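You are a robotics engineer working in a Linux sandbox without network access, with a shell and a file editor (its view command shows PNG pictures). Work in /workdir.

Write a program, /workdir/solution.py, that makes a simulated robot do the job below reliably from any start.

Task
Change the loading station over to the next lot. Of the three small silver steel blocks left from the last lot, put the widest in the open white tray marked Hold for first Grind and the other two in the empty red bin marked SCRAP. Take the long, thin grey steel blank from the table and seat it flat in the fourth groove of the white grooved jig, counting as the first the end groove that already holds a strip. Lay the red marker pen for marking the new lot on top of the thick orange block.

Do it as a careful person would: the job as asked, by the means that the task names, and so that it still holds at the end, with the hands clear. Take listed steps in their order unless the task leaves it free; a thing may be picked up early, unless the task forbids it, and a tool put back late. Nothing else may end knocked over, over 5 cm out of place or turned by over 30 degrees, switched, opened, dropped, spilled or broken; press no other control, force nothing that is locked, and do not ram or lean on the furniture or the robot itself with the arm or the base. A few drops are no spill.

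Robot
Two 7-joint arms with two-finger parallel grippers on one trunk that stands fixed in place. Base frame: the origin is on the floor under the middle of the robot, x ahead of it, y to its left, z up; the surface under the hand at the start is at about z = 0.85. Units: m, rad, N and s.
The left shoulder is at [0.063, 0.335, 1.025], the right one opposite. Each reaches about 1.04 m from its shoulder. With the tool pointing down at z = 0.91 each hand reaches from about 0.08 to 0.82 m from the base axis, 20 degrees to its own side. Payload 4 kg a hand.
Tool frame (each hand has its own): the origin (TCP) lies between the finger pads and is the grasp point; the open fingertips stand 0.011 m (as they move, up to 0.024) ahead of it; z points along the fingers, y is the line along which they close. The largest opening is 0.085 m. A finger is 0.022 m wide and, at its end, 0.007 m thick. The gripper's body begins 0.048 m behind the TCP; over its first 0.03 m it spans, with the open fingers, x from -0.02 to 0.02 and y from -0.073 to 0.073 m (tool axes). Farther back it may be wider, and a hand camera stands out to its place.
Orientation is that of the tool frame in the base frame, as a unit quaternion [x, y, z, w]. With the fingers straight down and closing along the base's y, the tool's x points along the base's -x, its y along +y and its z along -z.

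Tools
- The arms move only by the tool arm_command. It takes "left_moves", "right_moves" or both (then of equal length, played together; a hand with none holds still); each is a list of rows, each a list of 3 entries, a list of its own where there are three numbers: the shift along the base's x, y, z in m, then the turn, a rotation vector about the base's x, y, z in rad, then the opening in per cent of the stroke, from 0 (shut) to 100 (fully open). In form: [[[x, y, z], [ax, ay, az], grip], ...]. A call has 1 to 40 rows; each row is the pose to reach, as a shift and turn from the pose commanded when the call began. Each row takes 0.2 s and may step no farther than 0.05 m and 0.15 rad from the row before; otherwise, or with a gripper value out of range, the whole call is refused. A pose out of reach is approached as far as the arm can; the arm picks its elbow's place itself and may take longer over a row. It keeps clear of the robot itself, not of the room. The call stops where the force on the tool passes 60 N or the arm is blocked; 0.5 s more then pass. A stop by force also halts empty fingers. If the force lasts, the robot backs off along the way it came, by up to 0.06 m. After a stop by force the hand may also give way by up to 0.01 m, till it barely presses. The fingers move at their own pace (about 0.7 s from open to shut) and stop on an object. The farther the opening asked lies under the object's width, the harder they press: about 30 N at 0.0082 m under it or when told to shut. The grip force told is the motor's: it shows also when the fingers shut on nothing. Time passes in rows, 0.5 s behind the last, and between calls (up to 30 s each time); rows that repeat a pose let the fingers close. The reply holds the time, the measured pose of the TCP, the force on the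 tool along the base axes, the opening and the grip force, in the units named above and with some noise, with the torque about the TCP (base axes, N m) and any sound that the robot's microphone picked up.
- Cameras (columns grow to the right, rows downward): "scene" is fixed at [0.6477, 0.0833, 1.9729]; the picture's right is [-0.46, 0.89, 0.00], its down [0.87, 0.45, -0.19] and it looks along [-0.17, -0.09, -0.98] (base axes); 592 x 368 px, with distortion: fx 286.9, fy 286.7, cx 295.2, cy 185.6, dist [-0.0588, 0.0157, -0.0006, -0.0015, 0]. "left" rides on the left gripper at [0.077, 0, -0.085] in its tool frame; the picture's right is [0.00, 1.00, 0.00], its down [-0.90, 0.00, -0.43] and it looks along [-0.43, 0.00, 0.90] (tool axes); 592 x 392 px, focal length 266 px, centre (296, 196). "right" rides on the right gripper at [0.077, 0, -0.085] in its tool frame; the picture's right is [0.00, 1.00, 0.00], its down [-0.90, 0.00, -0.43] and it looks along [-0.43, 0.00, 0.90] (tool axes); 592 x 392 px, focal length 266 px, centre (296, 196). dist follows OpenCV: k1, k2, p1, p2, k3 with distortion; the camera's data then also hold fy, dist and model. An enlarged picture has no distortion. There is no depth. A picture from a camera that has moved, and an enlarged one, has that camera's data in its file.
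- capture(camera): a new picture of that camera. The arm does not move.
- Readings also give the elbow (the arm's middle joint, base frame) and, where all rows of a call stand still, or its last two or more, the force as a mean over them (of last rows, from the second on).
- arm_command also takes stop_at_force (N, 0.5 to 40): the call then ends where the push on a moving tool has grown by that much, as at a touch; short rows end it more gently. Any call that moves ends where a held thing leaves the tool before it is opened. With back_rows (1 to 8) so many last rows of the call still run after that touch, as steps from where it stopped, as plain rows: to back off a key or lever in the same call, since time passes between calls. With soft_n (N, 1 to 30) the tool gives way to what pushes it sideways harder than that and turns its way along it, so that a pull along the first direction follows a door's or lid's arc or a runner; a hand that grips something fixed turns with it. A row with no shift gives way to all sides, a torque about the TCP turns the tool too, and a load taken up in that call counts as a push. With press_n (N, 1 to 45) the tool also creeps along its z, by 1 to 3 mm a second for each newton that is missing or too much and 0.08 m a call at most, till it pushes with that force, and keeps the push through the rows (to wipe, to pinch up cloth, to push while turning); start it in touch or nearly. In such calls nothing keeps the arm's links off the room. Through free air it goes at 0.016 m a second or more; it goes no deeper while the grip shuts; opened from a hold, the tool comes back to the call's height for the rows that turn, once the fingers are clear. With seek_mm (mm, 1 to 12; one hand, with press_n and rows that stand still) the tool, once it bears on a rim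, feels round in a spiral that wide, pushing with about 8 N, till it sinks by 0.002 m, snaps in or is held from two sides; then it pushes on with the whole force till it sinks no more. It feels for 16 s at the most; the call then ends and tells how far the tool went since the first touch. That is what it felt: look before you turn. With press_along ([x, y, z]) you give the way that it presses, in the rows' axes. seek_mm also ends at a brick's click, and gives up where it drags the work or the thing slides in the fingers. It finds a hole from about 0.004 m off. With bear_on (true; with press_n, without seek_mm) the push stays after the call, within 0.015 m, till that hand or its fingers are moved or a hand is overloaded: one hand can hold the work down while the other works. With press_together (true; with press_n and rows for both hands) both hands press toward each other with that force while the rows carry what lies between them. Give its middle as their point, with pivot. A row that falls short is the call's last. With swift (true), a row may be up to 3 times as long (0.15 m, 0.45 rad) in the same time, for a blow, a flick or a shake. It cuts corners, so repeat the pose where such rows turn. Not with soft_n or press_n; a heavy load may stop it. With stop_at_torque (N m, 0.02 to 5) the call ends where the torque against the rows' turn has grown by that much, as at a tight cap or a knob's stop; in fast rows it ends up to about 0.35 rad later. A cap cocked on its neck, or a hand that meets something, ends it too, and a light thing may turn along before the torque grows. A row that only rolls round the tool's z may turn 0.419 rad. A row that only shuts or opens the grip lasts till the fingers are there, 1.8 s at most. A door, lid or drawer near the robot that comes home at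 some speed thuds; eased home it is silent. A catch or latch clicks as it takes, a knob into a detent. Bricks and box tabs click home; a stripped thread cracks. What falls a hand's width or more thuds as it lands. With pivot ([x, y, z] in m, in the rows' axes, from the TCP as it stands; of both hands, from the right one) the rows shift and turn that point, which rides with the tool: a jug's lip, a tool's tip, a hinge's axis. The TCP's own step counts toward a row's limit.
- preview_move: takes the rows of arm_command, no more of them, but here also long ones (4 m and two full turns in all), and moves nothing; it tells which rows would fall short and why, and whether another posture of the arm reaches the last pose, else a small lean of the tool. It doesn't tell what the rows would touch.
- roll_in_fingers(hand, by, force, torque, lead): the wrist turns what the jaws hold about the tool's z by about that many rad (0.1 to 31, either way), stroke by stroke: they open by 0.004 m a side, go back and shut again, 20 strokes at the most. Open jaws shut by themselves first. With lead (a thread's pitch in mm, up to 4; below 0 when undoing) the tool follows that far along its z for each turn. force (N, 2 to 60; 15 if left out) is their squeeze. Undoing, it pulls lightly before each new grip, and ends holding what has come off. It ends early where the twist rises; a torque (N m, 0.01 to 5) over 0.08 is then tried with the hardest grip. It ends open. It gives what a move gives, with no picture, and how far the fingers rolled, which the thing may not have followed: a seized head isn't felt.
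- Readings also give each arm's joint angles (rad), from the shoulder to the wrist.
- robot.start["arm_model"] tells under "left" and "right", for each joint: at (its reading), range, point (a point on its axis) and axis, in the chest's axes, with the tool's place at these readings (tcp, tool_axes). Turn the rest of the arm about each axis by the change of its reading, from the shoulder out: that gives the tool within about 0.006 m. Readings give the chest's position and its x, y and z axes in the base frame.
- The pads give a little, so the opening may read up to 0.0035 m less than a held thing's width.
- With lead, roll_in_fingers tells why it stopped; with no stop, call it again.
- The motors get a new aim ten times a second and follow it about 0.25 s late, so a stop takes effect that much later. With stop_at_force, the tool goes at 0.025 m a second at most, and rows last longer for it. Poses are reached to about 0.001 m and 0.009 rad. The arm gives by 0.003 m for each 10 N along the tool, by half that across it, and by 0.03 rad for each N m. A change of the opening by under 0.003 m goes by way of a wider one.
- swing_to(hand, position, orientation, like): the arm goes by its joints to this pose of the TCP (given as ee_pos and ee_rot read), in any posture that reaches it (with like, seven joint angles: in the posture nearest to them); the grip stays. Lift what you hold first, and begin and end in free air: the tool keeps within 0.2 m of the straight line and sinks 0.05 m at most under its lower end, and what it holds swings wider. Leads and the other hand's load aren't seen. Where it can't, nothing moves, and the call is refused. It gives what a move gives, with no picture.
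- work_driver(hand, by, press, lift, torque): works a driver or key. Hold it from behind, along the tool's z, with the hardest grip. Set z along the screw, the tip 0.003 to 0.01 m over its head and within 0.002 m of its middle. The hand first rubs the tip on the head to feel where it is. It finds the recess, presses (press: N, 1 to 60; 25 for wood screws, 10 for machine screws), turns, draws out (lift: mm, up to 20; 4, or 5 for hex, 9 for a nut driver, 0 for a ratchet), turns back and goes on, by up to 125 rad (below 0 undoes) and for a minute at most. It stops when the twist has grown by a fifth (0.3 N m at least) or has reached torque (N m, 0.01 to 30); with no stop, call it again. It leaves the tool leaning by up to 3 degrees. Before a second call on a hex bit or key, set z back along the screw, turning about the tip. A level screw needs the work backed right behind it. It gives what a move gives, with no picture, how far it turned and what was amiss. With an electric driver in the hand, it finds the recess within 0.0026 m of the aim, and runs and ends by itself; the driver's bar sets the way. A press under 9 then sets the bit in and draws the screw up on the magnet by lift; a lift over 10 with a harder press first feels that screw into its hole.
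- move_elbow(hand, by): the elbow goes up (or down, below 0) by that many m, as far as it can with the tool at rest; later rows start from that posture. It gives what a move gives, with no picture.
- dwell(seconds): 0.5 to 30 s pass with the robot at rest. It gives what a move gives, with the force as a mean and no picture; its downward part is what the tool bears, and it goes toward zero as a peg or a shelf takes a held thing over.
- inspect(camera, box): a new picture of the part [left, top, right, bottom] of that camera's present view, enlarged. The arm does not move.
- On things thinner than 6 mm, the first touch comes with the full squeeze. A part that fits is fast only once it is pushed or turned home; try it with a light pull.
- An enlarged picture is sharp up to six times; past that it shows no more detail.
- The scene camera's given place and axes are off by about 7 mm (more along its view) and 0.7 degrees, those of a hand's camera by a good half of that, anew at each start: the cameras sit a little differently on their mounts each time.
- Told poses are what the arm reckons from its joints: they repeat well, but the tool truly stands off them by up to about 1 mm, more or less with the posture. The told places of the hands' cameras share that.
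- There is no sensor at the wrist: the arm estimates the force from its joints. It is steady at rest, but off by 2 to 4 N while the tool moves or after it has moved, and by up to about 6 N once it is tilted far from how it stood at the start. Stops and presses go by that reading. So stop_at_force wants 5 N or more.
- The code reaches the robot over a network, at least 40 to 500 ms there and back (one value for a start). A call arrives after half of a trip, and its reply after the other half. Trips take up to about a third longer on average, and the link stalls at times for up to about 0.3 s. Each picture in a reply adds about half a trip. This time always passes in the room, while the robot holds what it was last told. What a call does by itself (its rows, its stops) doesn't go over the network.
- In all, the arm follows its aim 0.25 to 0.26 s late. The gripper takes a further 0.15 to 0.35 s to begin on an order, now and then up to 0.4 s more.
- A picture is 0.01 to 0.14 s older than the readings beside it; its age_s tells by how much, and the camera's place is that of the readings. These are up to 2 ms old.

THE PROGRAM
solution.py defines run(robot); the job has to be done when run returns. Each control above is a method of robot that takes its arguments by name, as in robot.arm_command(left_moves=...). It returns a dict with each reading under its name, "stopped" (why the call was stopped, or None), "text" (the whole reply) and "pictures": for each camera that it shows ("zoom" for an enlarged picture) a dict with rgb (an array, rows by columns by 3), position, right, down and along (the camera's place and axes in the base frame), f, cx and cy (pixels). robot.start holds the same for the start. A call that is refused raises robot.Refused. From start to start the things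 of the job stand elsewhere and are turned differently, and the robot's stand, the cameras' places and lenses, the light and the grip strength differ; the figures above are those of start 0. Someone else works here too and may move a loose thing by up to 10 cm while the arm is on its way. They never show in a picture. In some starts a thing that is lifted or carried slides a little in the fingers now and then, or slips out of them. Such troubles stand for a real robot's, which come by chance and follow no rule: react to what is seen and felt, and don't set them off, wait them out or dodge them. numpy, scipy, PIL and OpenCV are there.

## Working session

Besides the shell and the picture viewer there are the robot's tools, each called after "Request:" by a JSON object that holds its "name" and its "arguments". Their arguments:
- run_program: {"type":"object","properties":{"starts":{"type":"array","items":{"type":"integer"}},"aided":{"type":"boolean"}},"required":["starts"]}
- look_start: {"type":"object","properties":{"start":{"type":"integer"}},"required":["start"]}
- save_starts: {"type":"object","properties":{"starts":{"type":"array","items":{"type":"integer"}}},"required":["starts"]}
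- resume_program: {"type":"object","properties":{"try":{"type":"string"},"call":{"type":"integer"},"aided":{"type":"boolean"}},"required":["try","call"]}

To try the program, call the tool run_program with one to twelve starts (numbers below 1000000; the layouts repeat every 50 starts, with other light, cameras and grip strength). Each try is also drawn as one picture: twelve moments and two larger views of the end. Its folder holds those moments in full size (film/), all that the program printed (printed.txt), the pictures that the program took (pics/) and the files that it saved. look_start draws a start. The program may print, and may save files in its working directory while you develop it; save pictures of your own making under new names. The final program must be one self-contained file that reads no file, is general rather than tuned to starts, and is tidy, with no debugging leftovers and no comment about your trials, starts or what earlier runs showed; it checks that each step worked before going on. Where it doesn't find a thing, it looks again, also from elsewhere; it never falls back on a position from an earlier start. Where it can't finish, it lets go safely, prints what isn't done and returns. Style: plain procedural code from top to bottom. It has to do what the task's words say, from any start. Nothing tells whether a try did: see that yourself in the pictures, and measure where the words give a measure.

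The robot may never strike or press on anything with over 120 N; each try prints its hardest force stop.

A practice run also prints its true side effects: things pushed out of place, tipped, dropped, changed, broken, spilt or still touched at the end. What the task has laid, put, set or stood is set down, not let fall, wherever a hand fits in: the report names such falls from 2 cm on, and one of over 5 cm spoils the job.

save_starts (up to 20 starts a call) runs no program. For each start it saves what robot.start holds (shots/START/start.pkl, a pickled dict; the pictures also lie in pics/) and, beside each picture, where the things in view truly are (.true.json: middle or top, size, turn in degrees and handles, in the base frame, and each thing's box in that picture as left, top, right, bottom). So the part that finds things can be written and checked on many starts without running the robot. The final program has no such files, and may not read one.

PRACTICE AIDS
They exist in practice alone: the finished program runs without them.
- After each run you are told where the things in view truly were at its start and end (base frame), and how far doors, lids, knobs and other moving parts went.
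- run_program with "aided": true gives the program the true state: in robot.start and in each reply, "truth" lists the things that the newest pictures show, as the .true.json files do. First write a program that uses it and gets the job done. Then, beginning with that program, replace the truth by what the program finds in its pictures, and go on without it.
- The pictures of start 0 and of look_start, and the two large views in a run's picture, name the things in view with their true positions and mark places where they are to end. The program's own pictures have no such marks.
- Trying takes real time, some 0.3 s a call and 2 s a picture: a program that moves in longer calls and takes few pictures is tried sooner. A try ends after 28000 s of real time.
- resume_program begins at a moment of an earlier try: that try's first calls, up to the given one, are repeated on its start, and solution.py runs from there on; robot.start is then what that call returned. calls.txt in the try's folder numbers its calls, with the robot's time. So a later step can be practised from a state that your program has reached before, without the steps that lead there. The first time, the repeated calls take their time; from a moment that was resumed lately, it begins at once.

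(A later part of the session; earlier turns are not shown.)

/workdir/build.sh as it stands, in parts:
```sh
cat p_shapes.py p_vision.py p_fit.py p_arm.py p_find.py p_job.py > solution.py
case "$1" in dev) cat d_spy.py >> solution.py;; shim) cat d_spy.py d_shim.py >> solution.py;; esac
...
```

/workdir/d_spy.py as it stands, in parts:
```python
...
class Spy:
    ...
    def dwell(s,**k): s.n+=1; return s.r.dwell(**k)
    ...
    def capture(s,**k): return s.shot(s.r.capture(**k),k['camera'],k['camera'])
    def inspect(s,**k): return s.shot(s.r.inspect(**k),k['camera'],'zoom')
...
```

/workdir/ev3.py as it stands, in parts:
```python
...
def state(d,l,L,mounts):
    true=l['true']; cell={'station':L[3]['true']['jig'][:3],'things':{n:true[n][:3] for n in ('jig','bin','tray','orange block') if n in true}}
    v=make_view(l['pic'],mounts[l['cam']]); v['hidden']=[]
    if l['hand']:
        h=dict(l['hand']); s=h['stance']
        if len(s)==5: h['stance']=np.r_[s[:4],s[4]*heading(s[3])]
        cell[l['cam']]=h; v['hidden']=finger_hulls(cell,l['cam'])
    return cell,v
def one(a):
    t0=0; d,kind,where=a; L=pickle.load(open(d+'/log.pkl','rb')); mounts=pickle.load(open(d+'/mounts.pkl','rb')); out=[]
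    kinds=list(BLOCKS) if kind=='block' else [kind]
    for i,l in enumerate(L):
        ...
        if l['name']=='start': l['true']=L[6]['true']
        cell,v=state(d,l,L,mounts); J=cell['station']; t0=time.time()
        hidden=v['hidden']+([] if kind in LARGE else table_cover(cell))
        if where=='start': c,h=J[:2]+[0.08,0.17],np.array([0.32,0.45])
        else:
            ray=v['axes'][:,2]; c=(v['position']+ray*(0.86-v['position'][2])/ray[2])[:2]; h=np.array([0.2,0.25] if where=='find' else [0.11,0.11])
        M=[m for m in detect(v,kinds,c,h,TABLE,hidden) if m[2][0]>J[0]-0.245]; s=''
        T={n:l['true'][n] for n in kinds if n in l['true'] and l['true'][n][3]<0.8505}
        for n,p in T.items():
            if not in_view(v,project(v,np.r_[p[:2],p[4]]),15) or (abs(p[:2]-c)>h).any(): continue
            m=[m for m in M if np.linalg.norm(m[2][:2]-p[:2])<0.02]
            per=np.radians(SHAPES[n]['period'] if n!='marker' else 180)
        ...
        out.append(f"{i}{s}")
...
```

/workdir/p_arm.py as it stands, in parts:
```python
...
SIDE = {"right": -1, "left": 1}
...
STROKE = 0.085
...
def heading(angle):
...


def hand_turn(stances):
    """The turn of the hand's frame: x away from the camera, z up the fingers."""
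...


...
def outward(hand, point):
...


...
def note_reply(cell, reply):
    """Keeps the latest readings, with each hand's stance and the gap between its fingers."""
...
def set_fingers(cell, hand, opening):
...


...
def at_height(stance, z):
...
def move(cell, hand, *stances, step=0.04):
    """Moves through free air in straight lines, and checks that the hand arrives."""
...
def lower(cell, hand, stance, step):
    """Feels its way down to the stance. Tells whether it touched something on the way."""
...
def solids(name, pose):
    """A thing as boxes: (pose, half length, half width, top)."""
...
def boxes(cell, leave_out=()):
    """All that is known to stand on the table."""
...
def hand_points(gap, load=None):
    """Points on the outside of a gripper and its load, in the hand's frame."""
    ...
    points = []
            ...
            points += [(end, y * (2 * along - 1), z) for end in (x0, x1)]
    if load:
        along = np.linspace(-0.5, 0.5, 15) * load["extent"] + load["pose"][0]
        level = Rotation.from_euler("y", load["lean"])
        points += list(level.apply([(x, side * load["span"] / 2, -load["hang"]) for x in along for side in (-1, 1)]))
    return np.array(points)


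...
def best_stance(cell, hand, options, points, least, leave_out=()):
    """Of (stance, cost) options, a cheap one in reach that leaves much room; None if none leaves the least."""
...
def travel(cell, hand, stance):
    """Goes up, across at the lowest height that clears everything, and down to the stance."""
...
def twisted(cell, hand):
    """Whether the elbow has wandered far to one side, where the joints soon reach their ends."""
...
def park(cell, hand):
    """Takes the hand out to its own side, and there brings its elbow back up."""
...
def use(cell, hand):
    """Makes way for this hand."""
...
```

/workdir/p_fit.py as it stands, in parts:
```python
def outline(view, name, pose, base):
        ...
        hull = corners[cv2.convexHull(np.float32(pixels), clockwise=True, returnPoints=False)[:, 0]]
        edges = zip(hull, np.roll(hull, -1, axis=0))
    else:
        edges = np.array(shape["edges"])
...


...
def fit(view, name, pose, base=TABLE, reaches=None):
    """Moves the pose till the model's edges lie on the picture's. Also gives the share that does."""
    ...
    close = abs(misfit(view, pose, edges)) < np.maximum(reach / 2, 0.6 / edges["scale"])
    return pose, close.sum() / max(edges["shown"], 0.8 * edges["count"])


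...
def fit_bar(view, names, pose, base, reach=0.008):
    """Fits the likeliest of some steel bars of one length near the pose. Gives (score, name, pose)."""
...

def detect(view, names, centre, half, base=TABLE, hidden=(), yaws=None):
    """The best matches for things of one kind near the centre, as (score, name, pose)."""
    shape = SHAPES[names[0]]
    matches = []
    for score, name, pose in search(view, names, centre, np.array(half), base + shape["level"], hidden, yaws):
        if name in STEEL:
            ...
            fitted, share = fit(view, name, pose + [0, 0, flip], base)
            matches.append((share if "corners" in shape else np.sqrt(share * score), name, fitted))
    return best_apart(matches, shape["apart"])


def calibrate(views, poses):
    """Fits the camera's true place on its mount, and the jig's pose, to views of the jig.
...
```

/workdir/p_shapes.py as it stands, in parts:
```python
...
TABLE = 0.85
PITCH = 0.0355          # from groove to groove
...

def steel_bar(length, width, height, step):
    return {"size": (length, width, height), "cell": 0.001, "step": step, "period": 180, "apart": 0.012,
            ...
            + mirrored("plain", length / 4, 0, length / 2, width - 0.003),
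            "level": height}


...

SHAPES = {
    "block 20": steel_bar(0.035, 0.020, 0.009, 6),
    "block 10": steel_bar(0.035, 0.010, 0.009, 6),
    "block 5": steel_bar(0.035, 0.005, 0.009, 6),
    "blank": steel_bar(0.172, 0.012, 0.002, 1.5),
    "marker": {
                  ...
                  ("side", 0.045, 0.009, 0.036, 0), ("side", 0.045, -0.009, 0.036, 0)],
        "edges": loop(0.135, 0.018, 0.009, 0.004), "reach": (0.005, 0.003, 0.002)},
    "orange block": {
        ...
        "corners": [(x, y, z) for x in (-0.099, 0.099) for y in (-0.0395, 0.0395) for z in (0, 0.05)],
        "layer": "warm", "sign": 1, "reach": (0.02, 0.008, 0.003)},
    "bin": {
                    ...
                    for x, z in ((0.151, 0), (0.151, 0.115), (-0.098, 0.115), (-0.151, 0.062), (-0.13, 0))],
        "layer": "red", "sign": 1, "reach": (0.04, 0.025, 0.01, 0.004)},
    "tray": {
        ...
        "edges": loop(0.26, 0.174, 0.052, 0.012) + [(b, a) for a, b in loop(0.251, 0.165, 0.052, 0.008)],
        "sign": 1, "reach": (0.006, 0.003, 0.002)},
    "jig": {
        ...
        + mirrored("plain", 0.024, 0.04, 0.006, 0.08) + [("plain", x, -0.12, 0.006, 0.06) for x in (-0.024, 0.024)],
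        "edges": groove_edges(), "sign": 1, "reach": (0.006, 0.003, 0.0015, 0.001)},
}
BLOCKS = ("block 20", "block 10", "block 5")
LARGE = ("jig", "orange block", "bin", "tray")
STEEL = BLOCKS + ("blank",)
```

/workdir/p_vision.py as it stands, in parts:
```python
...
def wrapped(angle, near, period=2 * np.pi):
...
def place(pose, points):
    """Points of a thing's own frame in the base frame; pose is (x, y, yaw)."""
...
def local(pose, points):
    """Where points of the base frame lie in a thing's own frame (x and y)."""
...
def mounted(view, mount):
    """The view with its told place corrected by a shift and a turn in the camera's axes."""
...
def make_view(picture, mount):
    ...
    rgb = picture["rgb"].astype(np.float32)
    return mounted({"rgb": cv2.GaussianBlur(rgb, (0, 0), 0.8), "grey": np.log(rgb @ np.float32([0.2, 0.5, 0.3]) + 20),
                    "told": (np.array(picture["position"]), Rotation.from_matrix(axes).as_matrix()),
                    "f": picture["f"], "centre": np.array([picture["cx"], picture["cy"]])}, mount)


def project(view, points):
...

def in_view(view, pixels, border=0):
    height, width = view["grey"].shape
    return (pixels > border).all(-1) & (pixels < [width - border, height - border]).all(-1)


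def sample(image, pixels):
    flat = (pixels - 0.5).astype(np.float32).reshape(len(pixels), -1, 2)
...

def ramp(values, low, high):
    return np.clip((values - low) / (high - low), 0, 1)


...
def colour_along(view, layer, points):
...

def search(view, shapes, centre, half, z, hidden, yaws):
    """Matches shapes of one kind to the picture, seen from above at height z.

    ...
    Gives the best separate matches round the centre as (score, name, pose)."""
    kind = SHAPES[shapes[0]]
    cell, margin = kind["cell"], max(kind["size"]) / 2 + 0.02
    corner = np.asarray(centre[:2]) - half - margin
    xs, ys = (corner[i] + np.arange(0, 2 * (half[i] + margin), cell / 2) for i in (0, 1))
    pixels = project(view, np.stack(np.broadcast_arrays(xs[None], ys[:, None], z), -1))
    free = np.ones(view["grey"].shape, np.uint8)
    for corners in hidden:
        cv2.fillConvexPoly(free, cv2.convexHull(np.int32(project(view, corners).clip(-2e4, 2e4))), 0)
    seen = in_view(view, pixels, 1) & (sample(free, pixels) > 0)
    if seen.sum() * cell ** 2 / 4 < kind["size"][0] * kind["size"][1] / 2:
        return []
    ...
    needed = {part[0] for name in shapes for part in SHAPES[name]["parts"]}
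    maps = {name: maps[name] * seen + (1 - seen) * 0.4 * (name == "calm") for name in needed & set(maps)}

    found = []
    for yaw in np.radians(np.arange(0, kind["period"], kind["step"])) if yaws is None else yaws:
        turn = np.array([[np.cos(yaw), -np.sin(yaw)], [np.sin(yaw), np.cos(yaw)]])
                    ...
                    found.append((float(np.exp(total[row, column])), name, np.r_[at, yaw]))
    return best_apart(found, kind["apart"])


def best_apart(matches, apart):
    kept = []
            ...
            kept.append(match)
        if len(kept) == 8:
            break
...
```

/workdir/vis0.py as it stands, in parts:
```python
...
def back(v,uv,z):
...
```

View /workdir/pics/a.png

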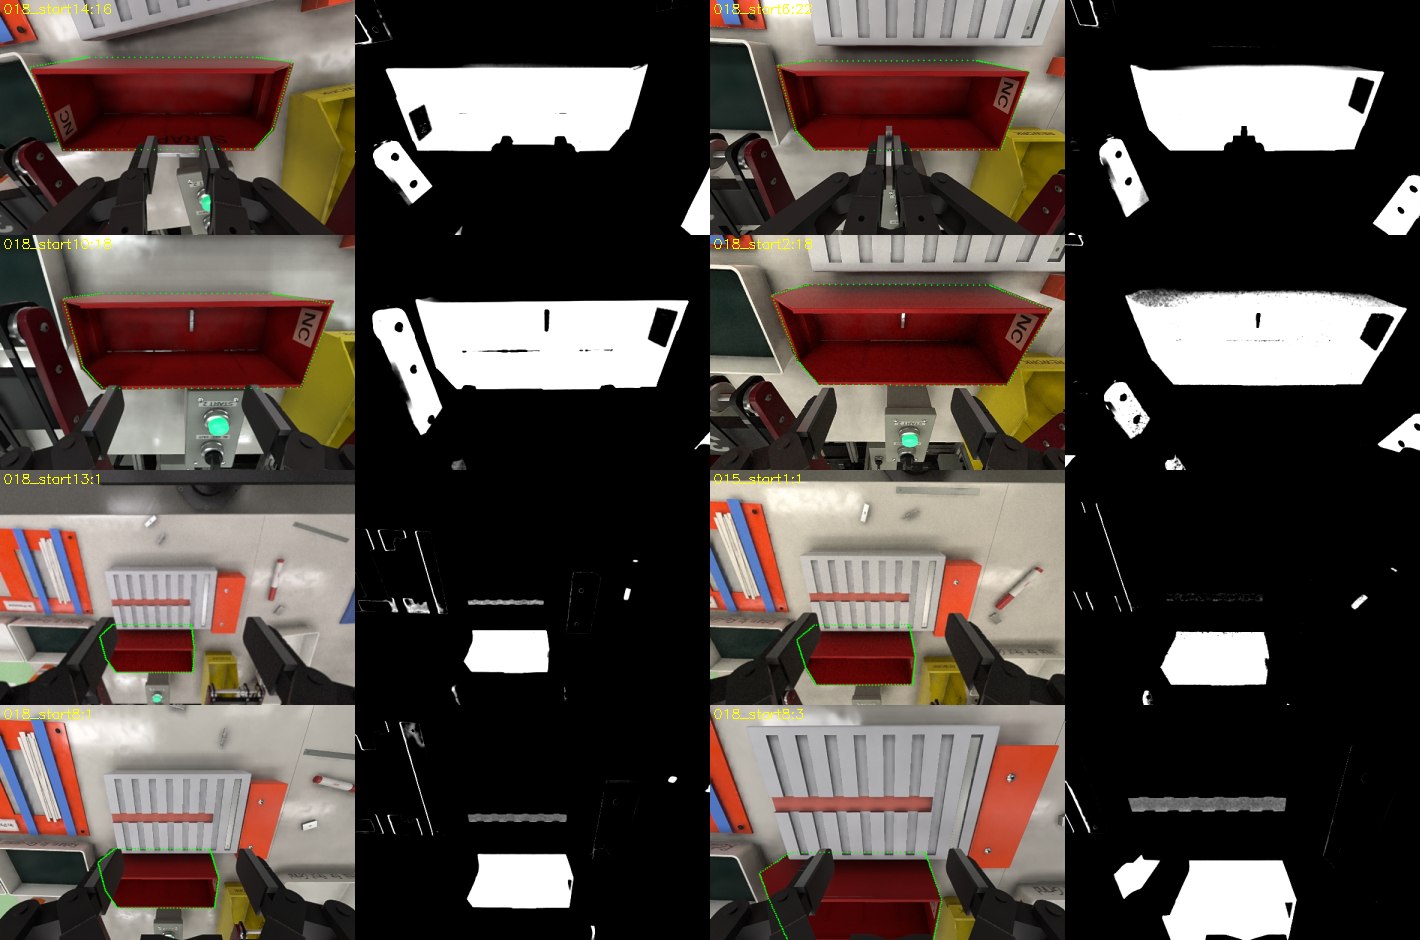

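```bash
cd /workdir && python - <<'EOF'
s=open('p_vision.py').read()
s=s.replace('''"grey": np.log(rgb @ np.float32([0.2, 0.5, 0.3]) + 20),
''','''"free": np.ones(rgb.shape[:2], np.uint8),
                    "grey": np.log(rgb @ np.float32([0.2, 0.5, 0.3]) + 20),
''')
s=s.replace('''def in_view(view, pixels, border=0):
    height, width = view["grey"].shape
    return (pixels > border).all(-1) & (pixels < [width - border, height - border]).all(-1)


''','''def masked(view, bodies):
    """The view without what these bodies, given by their corners, cover."""
    free = view["free"].copy()
    for corners in bodies:
        cv2.fillConvexPoly(free, cv2.convexHull(np.int32(project(view, corners).clip(-2e4, 2e4))), 0)
    return {**view, "free": free}


''')
s=s.replace('''def ramp(''','''def in_view(view, pixels, border):
    inside = (pixels > border).all(-1) & (pixels < np.array(view["free"].shape[::-1]) - border).all(-1)
    return inside & (sample(view["free"], pixels) > 0).reshape(inside.shape)


def ramp(''')
s=s.replace('''    free = np.ones(view["grey"].shape, np.uint8)
    for corners in hidden:
        cv2.fillConvexPoly(free, cv2.convexHull(np.int32(project(view, corners).clip(-2e4, 2e4))), 0)
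    seen = in_view(view, pixels, 1) & (sample(free, pixels) > 0)
''','''    seen = in_view(view, pixels, 1)
''').replace('def search(view, shapes, centre, half, z, hidden, yaws):','def search(view, shapes, centre, half, base=TABLE, count=8):')
s=s.replace('seen from above at height z.','seen from above, where they stand at the base height.')
s=s.replace('''    kind = SHAPES[shapes[0]]
''','''    kind, half = SHAPES[shapes[0]], np.asarray(half)
''').replace('ys[:, None], z)','ys[:, None], base + kind["level"])')
s=s.replace(' if yaws is None else yaws:',':').replace('return best_apart(found, kind["apart"])','return best_apart(found, kind["apart"], count)')
s=s.replace('def best_apart(matches, apart):','def best_apart(matches, apart, count):').replace('len(kept) == 8','len(kept) == count')
s=s.replace('''    maps = {name: maps[name] * seen + (1 - seen) * 0.4 * (name == "calm") for name in needed & set(maps)}
''','''    unseen = {"calm": 0.4, "plain": 0.15, "red": 0.15, "warm": 0.15, "orange": 0.15}
    maps = {name: maps[name] * seen + unseen[name] * (1 - seen) for name in needed & set(maps)}
''')
open('p_vision.py','w').write(s)
s=open('p_fit.py').read()
s=s.replace('''        edges = zip(hull, np.roll(hull, -1, axis=0))
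''','''        edges = [edge for edge in zip(hull, np.roll(hull, -1, axis=0)) if min(edge[0][2], edge[1][2]) >= shape["above"]]
''')
s=s.replace('0.8 * edges["count"]','0.6 * edges["count"]')
s=s.replace('def detect(view, names, centre, half, base=TABLE, hidden=(), yaws=None):','def detect(view, names, centre, half, base=TABLE, count=8):')
s=s.replace('''    shape = SHAPES[names[0]]
    matches = []
    for score, name, pose in search(view, names, centre, np.array(half), base + shape["level"], hidden, yaws):''','''    matches = []
    for score, name, pose in search(view, names, centre, half, base, count):''')
s=s.replace('''share if "corners" in shape else np.sqrt(share * score)''','np.sqrt(share * score)').replace('return best_apart(matches, shape["apart"])','return best_apart(matches, SHAPES[names[0]]["apart"], count)')
open('p_fit.py','w').write(s)
s=open('p_shapes.py').read()
s=s.replace('''"layer": "warm", "sign": 1,''','''"above": 0, "layer": "warm", "sign": 1,''').replace('''"layer": "red", "sign": 1,''','''"above": 0.05, "layer": "red", "sign": 1,''')
open('p_shapes.py','w').write(s)
s=open('p_arm.py').read()
s=s.replace('''    if load:
        along = np.linspace(-0.5, 0.5, 15) * load["extent"] + load["pose"][0]
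        level = Rotation.from_euler("y", load["lean"])
        points += list(level.apply([(x, side * load["span"] / 2, -load["hang"]) for x in along for side in (-1, 1)]))
    return np.array(points)
''','''    return np.vstack([points, load_points(load)]) if load else np.array(points)


def load_points(load, grow=0.0, height=0.0):
    """Points along the sides of a load, in the hand's frame."""
    along = np.linspace(-0.5, 0.5, 15) * (load["extent"] + 2 * grow) + load["pose"][0]
    return Rotation.from_euler("y", load["lean"]).apply(
        [(x, side * (load["span"] / 2 + grow), height - load["hang"]) for x in along for side in (-1, 1)])
''')
open('p_arm.py','w').write(s)
EOF
cat > p_find.py <<'EOF'


# ---------------------------------------------------------------- finding the things

# From where the table is searched, in the frame of the jig's first place.
LOOKOUTS = [(-0.12, -0.1), (-0.12, 0.14), (-0.12, 0.36), (0.06, 0.36), (0.06, 0.1), (0.08, -0.1), (0.22, 0.44)]
TABLE_EDGE = -0.24

# What a small thing can lie on, and how high that is.
SURFACES = {"table": TABLE, "jig": TABLE + 0.056, "orange block": TABLE + 0.05,
            "tray": TABLE + 0.0035, "bin": TABLE + 0.0035}


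def own_parts(cell, hand):
    """The corners of the fingers and of the load, which the hand's camera sees."""
    stance, half, load = cell[hand]["stance"], cell[hand]["gap"] / 2, cell[hand]["load"]
    tips = 1.8 * (2 * half) ** 2
    parts = [[(0.013, half - 0.002, half + 0.012, tips - 0.002), (0.015, half - 0.002, half + 0.02, tips + 0.04)],
             [(0.021, half, half + 0.03, tips + 0.034), (0.021, 0, 0.08, 0.09)]]
    bodies = [[(x, side * y, z) for width, inner, outer, z in part for x in (-width, width) for y in (inner, outer)]
              for part in parts for side in (-1, 1)]
    if load:
        bodies.append(load_points(load, 0.003, SHAPES[load["name"]]["level"]))
    return [stance[:3] + hand_turn(stance).apply(body) for body in bodies]


def box_corners(box):
    pose, length, width, top = box
    return place(pose, [(x, y, z) for x in (-length, length) for y in (-width, width) for z in (TABLE, top)])


def table_cover(cell):
    """The corners of the large things, whose edges must not be taken for a small thing's."""
    fixed = [box_corners(box) for box in boxes(cell, leave_out=cell["things"])]
    return fixed + [np.vstack([box_corners(box) for box in solids(name, pose)])
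                    for name, pose in cell["things"].items() if name in LARGE]


def look(cell, hand, box=None):
    if box is None:
        picture = cell["robot"].capture(camera=hand)["pictures"][hand]
    else:
        picture = cell["robot"].inspect(camera=hand, box=box)["pictures"]["zoom"]
    return masked(make_view(picture, cell[hand]["mount"]), own_parts(cell, hand))


def holder(cell):
    """The hand that holds something, if one does."""
    return next((hand for hand in SIDE if cell[hand]["load"]), None)


def hands_by_distance(point):
    return sorted(SIDE, key=lambda hand: -SIDE[hand] * point[1])


def go_over(cell, hands, point, height, yaws):
    """Takes the first of the hands that can to where its camera looks at the point, and tells which."""
    for hand in [holder(cell)] if holder(cell) else hands:
        away = outward(hand, point)
        options = [(np.r_[point + (height + more) * np.r_[-np.sin(tilt) * away, np.cos(tilt)], yaw + turn, tilt * away],
                    cost + 0.03 * abs(tilt) + 0.04 * abs(turn) + 0.3 * more)
                   for yaw, cost in yaws for turn in (0, -0.25, 0.25, -0.5, 0.5)
                   for tilt in (0, 0.15, -0.15, 0.3, -0.3, 0.45) for more in (0, 0.05)]
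        opening = cell[hand]["opening"] if cell[hand]["load"] else STROKE
        stance = best_stance(cell, hand, options, hand_points(opening, cell[hand]["load"]), 0.012)
        if stance is not None:
            use(cell, hand)
            cell[hand]["opening"] = opening
            travel(cell, hand, stance)
            return hand
    return None


def lies_within(cell, surface, pose, margin=0.0):
    if surface == "table":
        return local(cell["station"], pose)[0] > TABLE_EDGE
    boxes_of_it = solids("jig" if surface == "jig" else "orange block", cell["things"][surface])
    half = np.array(boxes_of_it[0][1:3] if surface == "jig" else np.divide(SHAPES[surface]["size"][:2], 2))
    return (abs(local(boxes_of_it[0][0], pose)) < half - margin).all()


def was_there(cell, name, pose):
    """How much a place on the jig looked like the thing before the job began."""
    view, jig = cell["bare jig"]
    before = np.r_[place(jig, [*local(cell["things"]["jig"], pose), 0])[:2], pose[2] - cell["things"]["jig"][2] + jig[2]]
    return fit_bar(view, [name], before, SURFACES["jig"], 0.003)[0]


def seen_near(cell, view, names, centre, half, surface):
    """The things of the names' kind that a view shows on a surface, the surest first, as (score, name, pose).

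    Small things that are surely there are noted as being in the hands' way."""
    if names[0] in LARGE:
        return detect(view, names, centre, half)
    if surface == "table":
        view = masked(view, table_cover(cell))
    matches = detect(view, BLOCKS if names[0] in BLOCKS else names, centre, half, SURFACES[surface],
                     30 if surface == "jig" else 8)
    matches = [match for match in matches if lies_within(cell, surface, match[2])]
    if surface == "jig" and names[0] in STEEL:
        matches = best_apart([(score * (1 - was_there(cell, name, pose) / score).clip(0) ** 0.5, name, pose)
                              for score, name, pose in matches if score > 0.1], 0, 8)
    for score, name, pose in matches[::-1]:
        if surface == "table" and score > SHAPES[name]["sure"]:
            cell["things"][name] = pose
    return matches


def look_closely(cell, hands, names, match, surface, side=0.0):
    """Looks at a match from just above, and follows it till it is squarely in view. Gives it anew, or None."""
    _, name, pose = match
    shape = SHAPES[name]
    for _ in range(3):
        yaw = wrapped(pose[2] + shape["view turn"], side, np.pi)
        hand = go_over(cell, hands, np.r_[pose[:2], SURFACES[surface] + shape["size"][2]], shape["view height"],
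                       [(yaw, 0), (yaw + np.pi, 0.008)])
        if hand is None:
            return None
        matches = seen_near(cell, look(cell, hand, shape["zoom"]), names, pose, (0.13, 0.13), surface)
        matches = [match for match in matches if match[1] in names and match[0] > shape["least"]]
        if not matches:
            return None
        match = max(matches, key=lambda match: match[0] - 3 * min(np.linalg.norm(match[2][:2] - pose[:2]), 0.04))
        if np.linalg.norm(match[2][:2] - pose[:2]) < 0.025 and abs(wrapped(match[2][2] - pose[2], 0, np.pi)) < 0.3:
            return match
        pose = match[2]
    return None


def confirm(cell, hands, names, match, surface):
    """Makes sure of a match from close by, and from the other side too where it is faint."""
    match = look_closely(cell, hands, names, match, surface)
    if match is None or match[0] > SHAPES[match[1]]["sure"]:
        return match
    second = look_closely(cell, hands, names, match, surface, np.pi)
    if second is None or second[0] > SHAPES[match[1]]["sure"]:
        return second
    same = np.linalg.norm(second[2][:2] - match[2][:2]) < 0.005
    return max(match, second, key=lambda match: match[0]) if same else None


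def near_any(pose, places, distance):
    return sum(np.linalg.norm(pose[:2] - other[:2]) < distance for other in places)


def find(cell, hands, names, near, surfaces=("table",), not_at=()):
    """Searches for one of the named things, from where it should be outward. Gives name, pose and surface."""
    spots = [near[:2]] + sorted((place(cell["station"], [x, y, 0])[:2] for x, y in LOOKOUTS),
                                key=lambda spot: np.linalg.norm(spot - near[:2]))
    for yaw in (0, np.pi):
        tried = list(not_at)
        for spot in spots:
            hand = go_over(cell, hands_by_distance(spot), np.r_[spot, TABLE], 0.18, [(yaw, 0)])
            if hand is None:
                continue
            view = look(cell, hand)
            if "marker" not in names:
                seen_near(cell, view, ["marker"], spot, (0.2, 0.25), "table")
            sights = [(match, surface) for surface in surfaces
                      for match in seen_near(cell, view, names, spot, (0.2, 0.25), surface)
                      if match[0] > 0.8 * SHAPES[match[1]]["least"] and not near_any(match[2], tried, 0.015)]
            sights.sort(key=lambda sight: -sight[0][0] * (1 if sight[0][1] in names else 0.4))
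            for match, surface in sights[:3]:
                tried.append(match[2])
                match = confirm(cell, hands, names, match, surface)
                if match and not near_any(match[2], not_at, 0.015):
                    return match[1], match[2], surface
        surfaces = SURFACES if names[0] not in LARGE else surfaces
    raise LookupError(f"found no {names[0].split()[0] if names[0] in BLOCKS else names[0]}")


def locate(cell, hands, name, guess):
    """Brings the pose of one of the large things up to date."""
    match = confirm(cell, hands, [name], (0, name, guess), "table")
    cell["things"][name] = match[2] if match else find(cell, hands, [name], guess)[1]


def calibrate_hand(cell, hand):
    """Shows the jig to a hand's camera from two sides, and so finds how it sits on its mount."""
    views, poses = [], []
    for turn, shift in ((0, -0.04), (np.pi, 0.02)):
        point = place(cell["things"]["jig"], [0, shift, SURFACES["jig"]])
        if not go_over(cell, [hand], point, 0.12, [(wrapped(cell["things"]["jig"][2], 0, np.pi) + turn, 0)]):
            return False
        views.append(look(cell, hand))
        fits = [calibrate(views[-1:], [pose]) for _, _, pose in search(views[-1], ["jig"], point, (0.15, 0.15), count=3)]
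        if not fits:
            return False
        poses.append(max(fits, key=lambda fit: fit[2])[1])
    mount, jig, share = calibrate(views, poses)
    if share < 0.7:
        return False
    cell[hand]["mount"], cell["things"]["jig"], cell["bare jig"] = mount, jig, (mounted(views[0], mount), jig)
    return True


def wide_views(cell):
    """Views of the table from high up: first from where the hands are, then from other places."""
    for hand in SIDE:
        yield look(cell, hand)
    for x, y in ((0.36, -0.15), (0.45, -0.3), (0.3, 0.05), (0.45, 0.05)):
        move(cell, "left", np.array([0.3, 0.6, 1.1, 1.5, 0, 0]))
        move(cell, "right", np.array([x, y, 1.1, -0.6, 0, 0]))
        yield look(cell, "right")


def survey(cell):
    """Finds the jig, calibrates the hands' cameras on it, and finds the large things round it."""
    for view in wide_views(cell):
        fits = [calibrate([view], [pose]) for _, _, pose in search(view, ["jig"], (0.45, -0.1), (0.25, 0.4), count=3)]
        _, jig, share = max(fits, key=lambda fit: fit[2], default=(None, None, 0))
        if share > 0.5:
            cell["station"] = cell["things"]["jig"] = jig
            if all(calibrate_hand(cell, hand) or calibrate_hand(cell, hand) for hand in SIDE):
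                break
    else:
        raise LookupError("found no jig")
    cell["station"] = cell["things"]["jig"]
    for name, x, y in (("orange block", 0.02, 0.18), ("tray", 0.28, 0.42), ("bin", 0.17, -0.07)):
        guess = np.r_[place(cell["station"], [x, y, 0])[:2], cell["station"][2] - SHAPES[name]["view turn"]]
        locate(cell, hands_by_distance(guess), name, guess)
EOF
cat > p_job.py <<'EOF'


# ---------------------------------------------------------------- picking up and setting down
# A load's pose is that of the thing in the level frame of the stance that holds it.

CORNER = 0.011          # half the width of a fingertip
PINCH_LEAN = -0.3       # flat fingertips ride over a thin strip; their corners hold it
GROOVE_FLOOR = TABLE + 0.051


def relative(frame, pose):
    return np.r_[local(frame, pose), wrapped(pose[2] - frame[2], 0, np.pi)]


def plan_grasp(cell, hand, name, pose, surface):
    """A stance from which the fingers can close on the thing, their opening, and how it will then lie in them."""
    (length, width, _), base = SHAPES[name]["size"], SURFACES[surface]
    ways = [(0, length, width, 0.016, 0.006), (0, length, width, 0.008, 0.002)]
    leans, shifts, rise, middle = (0, 0.2, -0.2), (0, 0.006, -0.006), 0.002, 0
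    if name in BLOCKS:
        ways.insert(1, (np.pi / 2, width, length, 0.012, 0.003))
    elif name == "blank":
        leans, shifts, rise, middle = (PINCH_LEAN,), (0, -0.02, 0.02, -0.04), 0, -0.003
    else:
        shifts = (0, 0.015, -0.015, 0.03, -0.03)
    itself = [other for other, at in cell["things"].items() if other not in LARGE and near_any(at, [pose], 0.012)]
    below = [surface] if surface in ("jig", "orange block") else []
    for turn, extent, span, play, least in ways:
        options = [(np.r_[place([*pose[:2], yaw], [middle + shift, 0, 0])[:2], base + rise + CORNER * abs(np.sin(lean)),
                          yaw, lean * heading(yaw)], 0.8 * abs(shift) + 0.04 * abs(lean))
                   for yaw in pose[2] + turn + np.array([0, np.pi]) for shift in shifts for lean in leans]
        stance = best_stance(cell, hand, options, hand_points(span + play), least, [name, *itself, *below])
        if stance is not None:
            load = {"name": name, "span": span, "extent": extent, "hang": stance[2] - base,
                    "pose": np.r_[local(stance[[0, 1, 3]], pose)[0], 0, 0], "lean": stance[4:] @ heading(stance[3])}
            return stance, span + play, load
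    return None


def marker_shift(view, pose, base):
    """How far along its axis the marker lies from the pose, going by its red ends; None if it is not there."""
    along = np.arange(-0.1, 0.1005, 0.001)
    warm = colour_along(view, "warm", place(pose, np.c_[along, 0 * along, 0 * along + base + 0.017]))
    fits = [(np.mean([warm[(along > shift + start) & (along < shift + end)].mean() * sign
                      for start, end, sign in ((0.025, 0.04, 1), (0.004, 0.017, -1), (-0.056, -0.04, -1))]), shift)
            for shift in np.arange(-0.03, 0.0305, 0.001)]
    best = max(fits)[0]
    return np.median([shift for fit, shift in fits if fit > best - 0.01]) if best > 0.2 else None


def pick_up(cell, hands, name, pose, surface):
    for hand in hands:
        plan = plan_grasp(cell, hand, name, pose, surface)
        if plan:
            break
    else:
        raise RuntimeError("neither hand can get at it")
    stance, opening, load = plan
    use(cell, hand)
    cell[hand]["opening"] = opening
    travel(cell, hand, at_height(stance, stance[2] + 0.028))
    set_fingers(cell, hand, opening)
    move(cell, hand, at_height(stance, stance[2] + 0.028))
    thin = name == "blank"
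    touched = lower(cell, hand, at_height(stance, stance[2] - 0.006 * thin), 0.002)
    if touched and cell[hand]["stance"][2] > stance[2] + (0.0015 if thin else 0.004):
        raise RuntimeError("a finger came down on something")
    if name == "marker":
        shift = marker_shift(look(cell, hand), pose, SURFACES[surface])
        if shift is None or abs(shift) > 0.012:
            raise RuntimeError("it is not between the fingers")
    if thin:
        play(cell, hand, [at_height(stance, cell[hand]["stance"][2] - 0.0012)])
    set_fingers(cell, hand, load["span"] - 0.0055 if thin else 0)
    gap = cell[hand]["gap"]
    if not any(low < gap < high for low, high in SHAPES[name]["gaps"]):
        raise RuntimeError("the fingers did not close on it")
    cell[hand]["load"] = {**load, "least gap": gap - 0.003}
    cell["things"] = {other: at for other, at in cell["things"].items()
                      if other in LARGE or not (other == name or near_any(at, [pose], 0.012))}
    move(cell, hand, at_height(stance, stance[2] + 0.025), step=0.008)


def carrying_stance(load, pose, base):
    """The stance at which the load lies level at the pose."""
    yaw = pose[2] - load["pose"][2]
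    return np.r_[place([*pose[:2], yaw], [*-load["pose"][:2], 0])[:2], base + load["hang"],
                 yaw, load["lean"] * heading(yaw)]


def set_down(cell, hand, stance, clear, slack):
    """Lowers the load from the clear height till it rests, lets go and draws back."""
    travel(cell, hand, at_height(stance, clear))
    move(cell, hand, at_height(stance, clear))
    touched = clear > stance[2] + 0.015 and lower(cell, hand, at_height(stance, stance[2] + 0.01), 0.005)
    touched = touched or lower(cell, hand, at_height(stance, stance[2] - 0.008), 0.0015)
    if not touched or cell[hand]["stance"][2] > stance[2] + slack:
        raise RuntimeError("it did not come to rest where it should")
    let_go(cell, hand)
    move(cell, hand, at_height(stance, stance[2] + 0.02), step=0.008)
    move(cell, hand, at_height(stance, max(clear, stance[2] + 0.04)))


def let_go(cell, hand):
    cell[hand]["load"], cell["last seen"] = None, cell[hand]["stance"][:2]
    set_fingers(cell, hand, cell[hand]["gap"] + 0.008)


def put_aside(cell, hand):
    """Lays the load on a free part of the table that both hands reach."""
    load = cell[hand]["load"]
    poses = [np.r_[place(cell["station"], [x, y, 0])[:2], cell["station"][2] + turn] for x in (-0.185, -0.155, -0.09)
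             for y in np.arange(-0.1, 0.42, 0.03) for turn in (np.pi / 2, -np.pi / 2)]
    options = [(carrying_stance(load, pose, TABLE), 0.05 * abs(pose[1])) for pose in poses]
    stance = best_stance(cell, hand, options, hand_points(0.05, load), 0.005)
    if stance is None:
        raise RuntimeError("there is no room on the table")
    set_down(cell, hand, stance, stance[2] + 0.03, 0.015)


def put_in(cell, hand, target):
    """Sets the load down on the floor of the bin or the tray. Tells whether it is there."""
    load, pose = cell[hand]["load"], cell["things"][target]
    away, options = outward(hand, pose), []
    for x in np.arange(-0.06, 0.07, 0.02):
        for y in (0, -0.008, 0.008) if target == "bin" else (0, -0.02, 0.02, -0.04, 0.04):
            point = place(pose, [x, y, 0])[:2]
            if not near_any(point, cell["put"], 0.035):
                options += [(np.r_[point, SURFACES[target] + load["hang"], yaw, tilt * away],
                             0.02 * np.linalg.norm(tilt * away - load["lean"] * heading(yaw)) + 0.05 * np.hypot(x, y))
                            for yaw in pose[2] + np.arange(4) * np.pi / 2 for tilt in (0, 0.12, -0.12, 0.24, 0.36)]
    stance = best_stance(cell, hand, options, hand_points(cell[hand]["gap"] + 0.008, {**load, "hang": 0}), 0.004)
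    if stance is None:
        put_aside(cell, hand)
        return False
    set_down(cell, hand, stance, TABLE + SHAPES[target]["size"][2] + 0.025, 0.018)
    locate(cell, [hand], target, pose)
    return lies_within(cell, target, cell["last seen"], 0.015)


def refit_jig(cell, view):
    jig, share = fit(view, "jig", cell["things"]["jig"])
    if share < 0.55:
        raise RuntimeError("the jig is not where it was")
    cell["things"]["jig"] = jig


def blank_is_seated(cell, hands):
    """Looks whether the blank lies within the fourth groove, clear of its ends and sides."""
    jig = cell["things"]["jig"]
    yaw = wrapped(jig[2], 0, np.pi)
    hand = go_over(cell, hands, np.r_[jig[:2], GROOVE_FLOOR], 0.1, [(yaw, 0), (yaw + np.pi, 0.002)])
    view = look(cell, hand, SHAPES["blank"]["zoom"])
    refit_jig(cell, view)
    jig = cell["things"]["jig"]
    _, _, pose = fit_bar(view, ["blank"], jig, GROOVE_FLOOR, 0.015)
    x, y, turn = abs(relative(jig, pose))
    bridges = colour_along(view, "plain", place(jig, [(along, 0, GROOVE_FLOOR + 0.002) for along in (-0.004, 0, 0.004)]))
    return bridges.min() > 0.5 and x < 0.0026 and y + 0.086 * turn < 0.003


def seat_blank(cell, hand, target):
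    """Sets the blank into the fourth groove. Tells whether it lies in it."""
    load = cell[hand]["load"]
    options = [(carrying_stance(load, cell["things"]["jig"] + [0, 0, turn], GROOVE_FLOOR), 0) for turn in (0, np.pi)]
    stance = best_stance(cell, hand, options, hand_points(0.02, load), 0, ["jig", "orange block"])
    if stance is None:
        put_aside(cell, hand)
        return False

    # Over the plain ridge beside the groove, one picture shows how the blank lies in the fingers, and the jig.
    travel(cell, hand, stance + np.r_[place([0, 0, stance[3]], [0.03, PITCH / 2, 0.03]), 0, 0, 0])
    view, frame = look(cell, hand), cell[hand]["stance"][[0, 1, 3]]
    refit_jig(cell, view)
    score, _, pose = fit_bar(view, ["blank"], np.r_[place(frame, [*load["pose"][:2], 0])[:2], frame[2]],
                             cell[hand]["stance"][2] - load["hang"], 0.02)
    load["pose"] = relative(frame, pose)
    if score < 0.1 or abs(load["pose"][1]) > 0.003:
        put_aside(cell, hand)
        return False

    for rise in (0.02, 0.012):
        jig = cell["things"]["jig"]
        stance = carrying_stance(load, np.r_[jig[:2], wrapped(jig[2], stance[3], np.pi)], GROOVE_FLOOR)
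        move(cell, hand, at_height(stance, stance[2] + rise), step=0.01)
        if rise > 0.015:
            refit_jig(cell, look(cell, hand))
    set_down(cell, hand, stance, stance[2] + 0.012, 0.009)
    return blank_is_seated(cell, [hand])


def marker_is_laid(cell, hands):
    """Looks whether the marker lies well within the top of the orange block."""
    pose = cell["things"]["orange block"]
    match = confirm(cell, hands, ["marker"], (0, "marker", pose), "orange block")
    return match is not None and lies_within(cell, "orange block", match[2], 0.012)


def lay_on(cell, hand, target):
    """Lays the marker along the top of the orange block, beside its screws. Tells whether it stays there."""
    load, pose, top = cell[hand]["load"], cell["things"][target], SURFACES[target]
    view = look(cell, hand)

    def screws(side):
        points = place(pose, [(x + dx, side * 0.01 + dy, top + 0.002) for x in (-0.06, 0.06)
                              for dx in (-0.003, 0, 0.003) for dy in (-0.003, 0, 0.003)])
        shown = in_view(view, project(view, points), 1)
        return (1 - colour_along(view, "warm", points)[shown]).mean() if shown.sum() > 4 else 0.3

    centre = place(pose, [0, 0.011 * min((-1, 1), key=screws), 0])[:2]
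    options = [(carrying_stance(load, np.r_[centre, pose[2] + turn], top), 0) for turn in (0, np.pi)]
    stance = best_stance(cell, hand, options, hand_points(0.028, load), 0.002, [target])
    if stance is None:
        put_aside(cell, hand)
        return False
    set_down(cell, hand, stance, stance[2] + 0.025, 0.012)
    cell["robot"].dwell(seconds=2)
    locate(cell, [hand], target, pose)
    return marker_is_laid(cell, [hand])


# ---------------------------------------------------------------- the job

# What is moved, where the search for it begins (from the jig), where it goes and how it is put there.
STEPS = [("put the widest block in the tray", ["block 20"], (0.06, 0.36), "tray", put_in),
         ("put the second block in the bin", ["block 10", "block 5"], (-0.16, -0.04), "bin", put_in),
         ("put the third block in the bin", ["block 10", "block 5"], (-0.16, -0.04), "bin", put_in),
         ("seat the blank in the fourth groove", ["blank"], (-0.14, 0.28), "jig", seat_blank),
         ("lay the marker on the orange block", ["marker"], (-0.1, 0.33), "orange block", lay_on)]


def back_off(cell):
    """After a mishap, frees empty fingers, raises a hand that is low and straightens a twisted arm."""
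    for hand in SIDE:
        try:
            if not cell[hand]["load"] and cell[hand]["opening"] < cell[hand]["gap"] - 0.002:
                set_fingers(cell, hand, cell[hand]["gap"] + 0.008)
            stance = cell[hand]["stance"]
            if stance[2] < TABLE + 0.13:
                move(cell, hand, at_height(stance, stance[2] + 0.02), step=0.01)
            if twisted(cell, hand):
                park(cell, hand)
        except (RuntimeError, cell["robot"].Refused):
            continue


def do_step(cell, names, start, target, put):
    """Moves one thing to its place, trying again after a mishap. Gives what went wrong last, or None."""
    cell["last seen"] = place(cell["station"], [*start, 0])[:2]
    hands = ["left", "right"] if target in ("tray", "orange block") else ["right", "left"]
    surfaces, missed, trouble = ["table"], [], None
    for _ in range(10):
        try:
            if not holder(cell):
                not_at = cell["put"] + [pose for pose in missed if near_any(pose, missed, 0.01) > 2]
                name, pose, surface = find(cell, hands, names, cell["last seen"], surfaces, not_at)
                cell["last seen"] = pose[:2]
                if surface == target and (name in BLOCKS or (blank_is_seated if name == "blank" else marker_is_laid)(cell, hands)):
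                    cell["put"].append(pose)
                    return None
                missed.append(pose)
                pick_up(cell, hands, name, pose, surface)
            hand, surfaces = holder(cell), SURFACES
            locate(cell, [hand], target, cell["things"][target])
            if put(cell, hand, target):
                cell["put"].append(cell["last seen"])
                return None
            trouble = "it did not get to its place"
        except (RuntimeError, cell["robot"].Refused) as error:
            trouble = str(error)
            back_off(cell)
        except LookupError as error:
            return str(error)
        again(names, trouble)
    return trouble


def again(*a): pass


def run(robot):
    cell = {"robot": robot, "things": {}, "put": []}
    for hand in SIDE:
        cell[hand] = {"opening": STROKE, "load": None, "mount": np.zeros(6), "short of": []}
    note_reply(cell, robot.start)
    survey(cell)
    for words, names, start, target, put in STEPS:
        trouble = do_step(cell, names, start, target, put)
        if trouble:
            print(f"Not done: {words} ({trouble}).")
            if holder(cell):
                put_aside(cell, holder(cell))
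    for hand in SIDE:
        park(cell, hand)
EOF
python - <<'EOF'
s=open('/workdir/p_shapes.py').read()
s=s.replace('def steel_bar(length, width, height, step):','def steel_bar(length, width, height, step, zoom, gaps):')
s=s.replace('''            "level": height}''','''            "level": height, "least": 0.28, "sure": 0.48, "gaps": gaps,
            "view turn": 0, "view height": 0.1, "zoom": zoom}''')
s=s.replace('''0.020, 0.009, 6)''','''0.020, 0.009, 6, NARROW, [(0.018, 0.0215), (0.033, 0.0365), (0.0078, 0.0095)])''')
s=s.replace('''0.010, 0.009, 6)''','''0.010, 0.009, 6, NARROW, [(0.0035, 0.011), (0.033, 0.0365)])''')
s=s.replace('''0.005, 0.009, 6)''','''0.005, 0.009, 6, NARROW, [(0.0035, 0.011), (0.033, 0.0365)])''')
s=s.replace('''0.002, 1.5)''','''0.002, 1.5, WIDE, [(0.0117, 0.0135)])''')
s=s.replace('SHAPES = {','NARROW, WIDE = [148, 76, 444, 272], [118, 36, 474, 272]\nSHAPES = {')
s=s.replace('''"reach": (0.005, 0.003, 0.002)},''','''"reach": (0.005, 0.003, 0.002),
        "least": 0.55, "sure": 0.68, "gaps": [(0.014, 0.024)], "view turn": 0, "view height": 0.1, "zoom": WIDE},''')
s=s.replace('''"reach": (0.02, 0.008, 0.003)},''','''"reach": (0.02, 0.008, 0.003),
        "least": 0.5, "sure": 0.6, "view turn": 0, "view height": 0.1, "zoom": None},''')
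s=s.replace('''"reach": (0.04, 0.025, 0.01, 0.004)},''','''"reach": (0.04, 0.025, 0.01, 0.004),
        "least": 0.5, "sure": 0.6, "view turn": np.pi / 2, "view height": 0.06, "zoom": None},''')
s=s.replace('''"reach": (0.006, 0.003, 0.002)},''','''"reach": (0.006, 0.003, 0.002),
        "least": 0.55, "sure": 0.68, "view turn": np.pi / 2, "view height": 0.11, "zoom": None},''')
s=s.replace('''"reach": (0.006, 0.003, 0.0015, 0.001)},''','''"reach": (0.006, 0.003, 0.0015, 0.001),
        "least": 0.6, "sure": 0.75, "view turn": 0, "view height": 0.11, "zoom": None},''')
open('/workdir/p_shapes.py','w').write(s)
s=open('/workdir/ev3.py').read()
s=s.replace("v=make_view(l['pic'],mounts[l['cam']]); v['hidden']=[]","v=make_view(l['pic'],mounts[l['cam']])")
s=s.replace("cell[l['cam']]=h; v['hidden']=finger_hulls(cell,l['cam'])","""if h['load'] and 'pose' not in h['load']: h['load']={**h['load'],'pose':np.r_[h['load']['offset'],0,0]}
        cell[l['cam']]=h; v=masked(v,own_parts(cell,l['cam']))""")
s=s.replace("hidden=v['hidden']+([] if kind in LARGE else table_cover(cell))","v=masked(v,[] if kind in LARGE else table_cover(cell))").replace('detect(v,kinds,c,h,TABLE,hidden)','detect(v,kinds,c,h)').replace("or not in_view","")
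s=s.replace("if not in_view(v,project(v,np.r_[p[:2],p[4]]),15) or (abs","if (abs")
open('/workdir/ev3.py','w').write(s)
EOF
python ev3.py "orange block,bin,tray" look_closely | cut -c1-130
```

```text
== orange block look_closely
0> 28 | 29 :---- 0.1s
1> 26 :0.49/6/0 | 27 :0.77/2/0 0.2s
3> 26 :0.46/5/0 | 27 :0.73/1/0 0.2s
10> 35 :---- | 36 :0.54/2/1 F0.41 | 38 :0.71/2/1 F0.15 0.2s
11> 35 :0.50/1/0 | 37 :0.72/1/0 F0.33 0.2s
13> 35 :0.48/5/0 | 37 :0.77/1/0 0.2s
14> 35 :0.51/2/0 | 37 :0.76/1/0 F0.28 0.2s
17> 35 :0.52/19/0 | 37 :0.83/1/0 F0.39 0.2s
2> 38 :0.58/1/0 F0.47 | 40 :0.87/1/0 F0.38 0.1s
4> 35 :0.60/1/0 | 37 :0.84/1/0 F0.38 0.2s
5>  1798060302.4s
6> 41 :0.64/2/0 | 43 :0.91/2/0 0.1s
7> 35 :0.47/7/0 | 37 :0.77/1/0 0.2s
8> 35 :0.50/6/0 | 37 :0.77/1/0 F0.26 0.2s
9> 50 :0.64/2/0 | 52 :0.86/2/0 F0.39 0.1s
== bin look_closely
0> 13 :0.76/3/0 F0.64@[17 -2] | 14 :0.87/2/0 F0.36 | 17 :0.74/3/0 F0.60@[17 -2] | 18 :0.87/1/0 F0.73@[18 -2] 0.5s
1> 13 :0.80/3/1 F0.24 | 14 :0.88/2/0 F0.62@[18 -2] | 17 :0.84/2/0 F0.24 | 18 :0.88/2/0 F0.73@[18 -2] 0.5s
3> 13 :0.91/1/1 F0.16 | 14 :0.92/1/1 F0.27 | 17 :0.84/1/1 F0.27 | 18 :0.91/1/1 F0.35 0.5s
10> 16 :0.87/3/0 F0.67@[24 -5] | 18 :0.87/3/0 F0.75@[24 -5] | 22 :0.84/3/0 F0.72@[24 -5] | 24 :0.86/2/0 F0.75@[24 -5] 0.6s
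11> 16 :0.89/1/0 F0.76@[17 -3] | 18 :0.93/1/0 F0.80@[17 -3] | 22 :0.89/1/0 F0.32 | 24 :0.92/1/0 F0.45 0.4s
13> 16 :0.87/3/1 F0.73@[17 -2] | 18 :0.93/1/0 F0.78@[18 -2] | 22 :0.85/1/0 F0.72@[17 -2] | 24 :0.92/1/0 F0.61@[18 -2] 0.4s
14> 16 :0.89/2/1 F0.39 | 18 :0.87/3/0 F0.31 | 22 :0.77/1/1 F0.34 | 24 :0.87/3/1 F0.41 0.4s
17> 16 :0.89/1/1 F0.44 | 18 :0.91/1/0 F0.32 | 22 :0.87/2/0 F0.43 | 24 :0.95/1/1 F0.33 0.4s
2> 16 :0.91/1/0 F0.68@[17 -2] | 18 :0.91/1/0 F0.68@[17 -2] | 22 :0.90/1/0 F0.67@[17 -2] | 24 :0.91/1/0 F0.65@[17 -2] 0.5s
4> 16 :0.88/0/0 F0.28 | 18 :0.91/0/0 F0.41 | 22 :0.87/1/0 F0.30 | 24 :0.91/1/0 F0.33 0.4s
5> 16 :0.81/1/1 F0.26 | 18 :0.89/1/1 F0.41 | 22 :0.77/2/1 F0.23 | 23 :0.79/3/1 F0.19 0.4s
6> 22 :0.83/3/1 F0.21 | 24 :0.90/3/1 F0.45 | 28 :0.74/3/1 F0.27 | 30 :0.83/2/1 F0.45 0.3s
7> 16 :0.86/3/1 F0.29 | 18 :0.92/2/0 F0.31 | 22 :0.86/2/1 F0.24 | 24 :0.92/2/0 F0.44 0.4s
8> 16 :0.81/3/0 F0.23 | 18 :0.91/2/0 F0.34 | 22 :0.82/3/1 F0.20 | 24 :0.92/2/0 F0.30 0.3s
9> 22 :0.79/1/0 F0.30 | 24 :0.89/1/0 F0.46 | 28 :0.81/2/1 F0.36 | 30 :0.91/1/0 F0.44 0.4s
== tray look_closely
0> 9 :0.57/19/1 F0.39 | 10 :---- F0.63@[26 42] 0.4s
1> 9 :0.91/2/0 F0.45 | 10 :0.92/1/0 F0.37 0.4s
3> 9 :0.88/1/0 F0.52 | 10 :0.92/0/0 F0.46 0.4s
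10> 10 :0.71/2/0 F0.42 | 12 :0.91/1/0 F0.41 0.4s
11> 10 :0.90/1/0 F0.38 | 12 :0.93/1/0 F0.50 0.4s
13> 10 :---- F0.56@[28 43] | 12 :---- F0.67@[27 43] 0.4s
14> 10 :0.89/0/0 F0.45 | 12 :0.89/1/0 F0.47 0.4s
17> 10 :0.67/8/0 F0.46 | 12 :---- F0.66@[28 43] 0.4s
2> 10 :0.90/1/0 F0.35 | 12 :0.81/1/0 F0.35 0.4s
4> 10 :0.89/1/0 F0.51 | 12 :0.91/1/0 F0.40 0.4s
5> 10 :0.70/0/0 F0.28 | 12 :0.69/1/0 F0.37 0.4s
6> 10 :0.88/2/0 F0.50 | 11 :0.88/2/0 F0.50 | 12 :0.88/2/0 F0.50 | 13 :0.88/2/0 F0.49 | 14 :0.87/2/0 F0.50 | 15 :0.86/2/0 F0.49 | 1
7> 10 :0.91/2/0 F0.41 | 12 :0.97/2/0 F0.47 0.4s
8> 10 :0.89/1/0 F0.50 | 12 :0.92/1/0 F0.41 0.4s
9> 10 :0.91/2/0 F0.46 | 11 :0.91/2/0 F0.42 | 12 :0.90/2/0 F0.43 | 13 :0.91/1/0 F0.42 | 14 :0.89/1/0 F0.45 | 15 :0.90/2/0 F0.50 | 1
```

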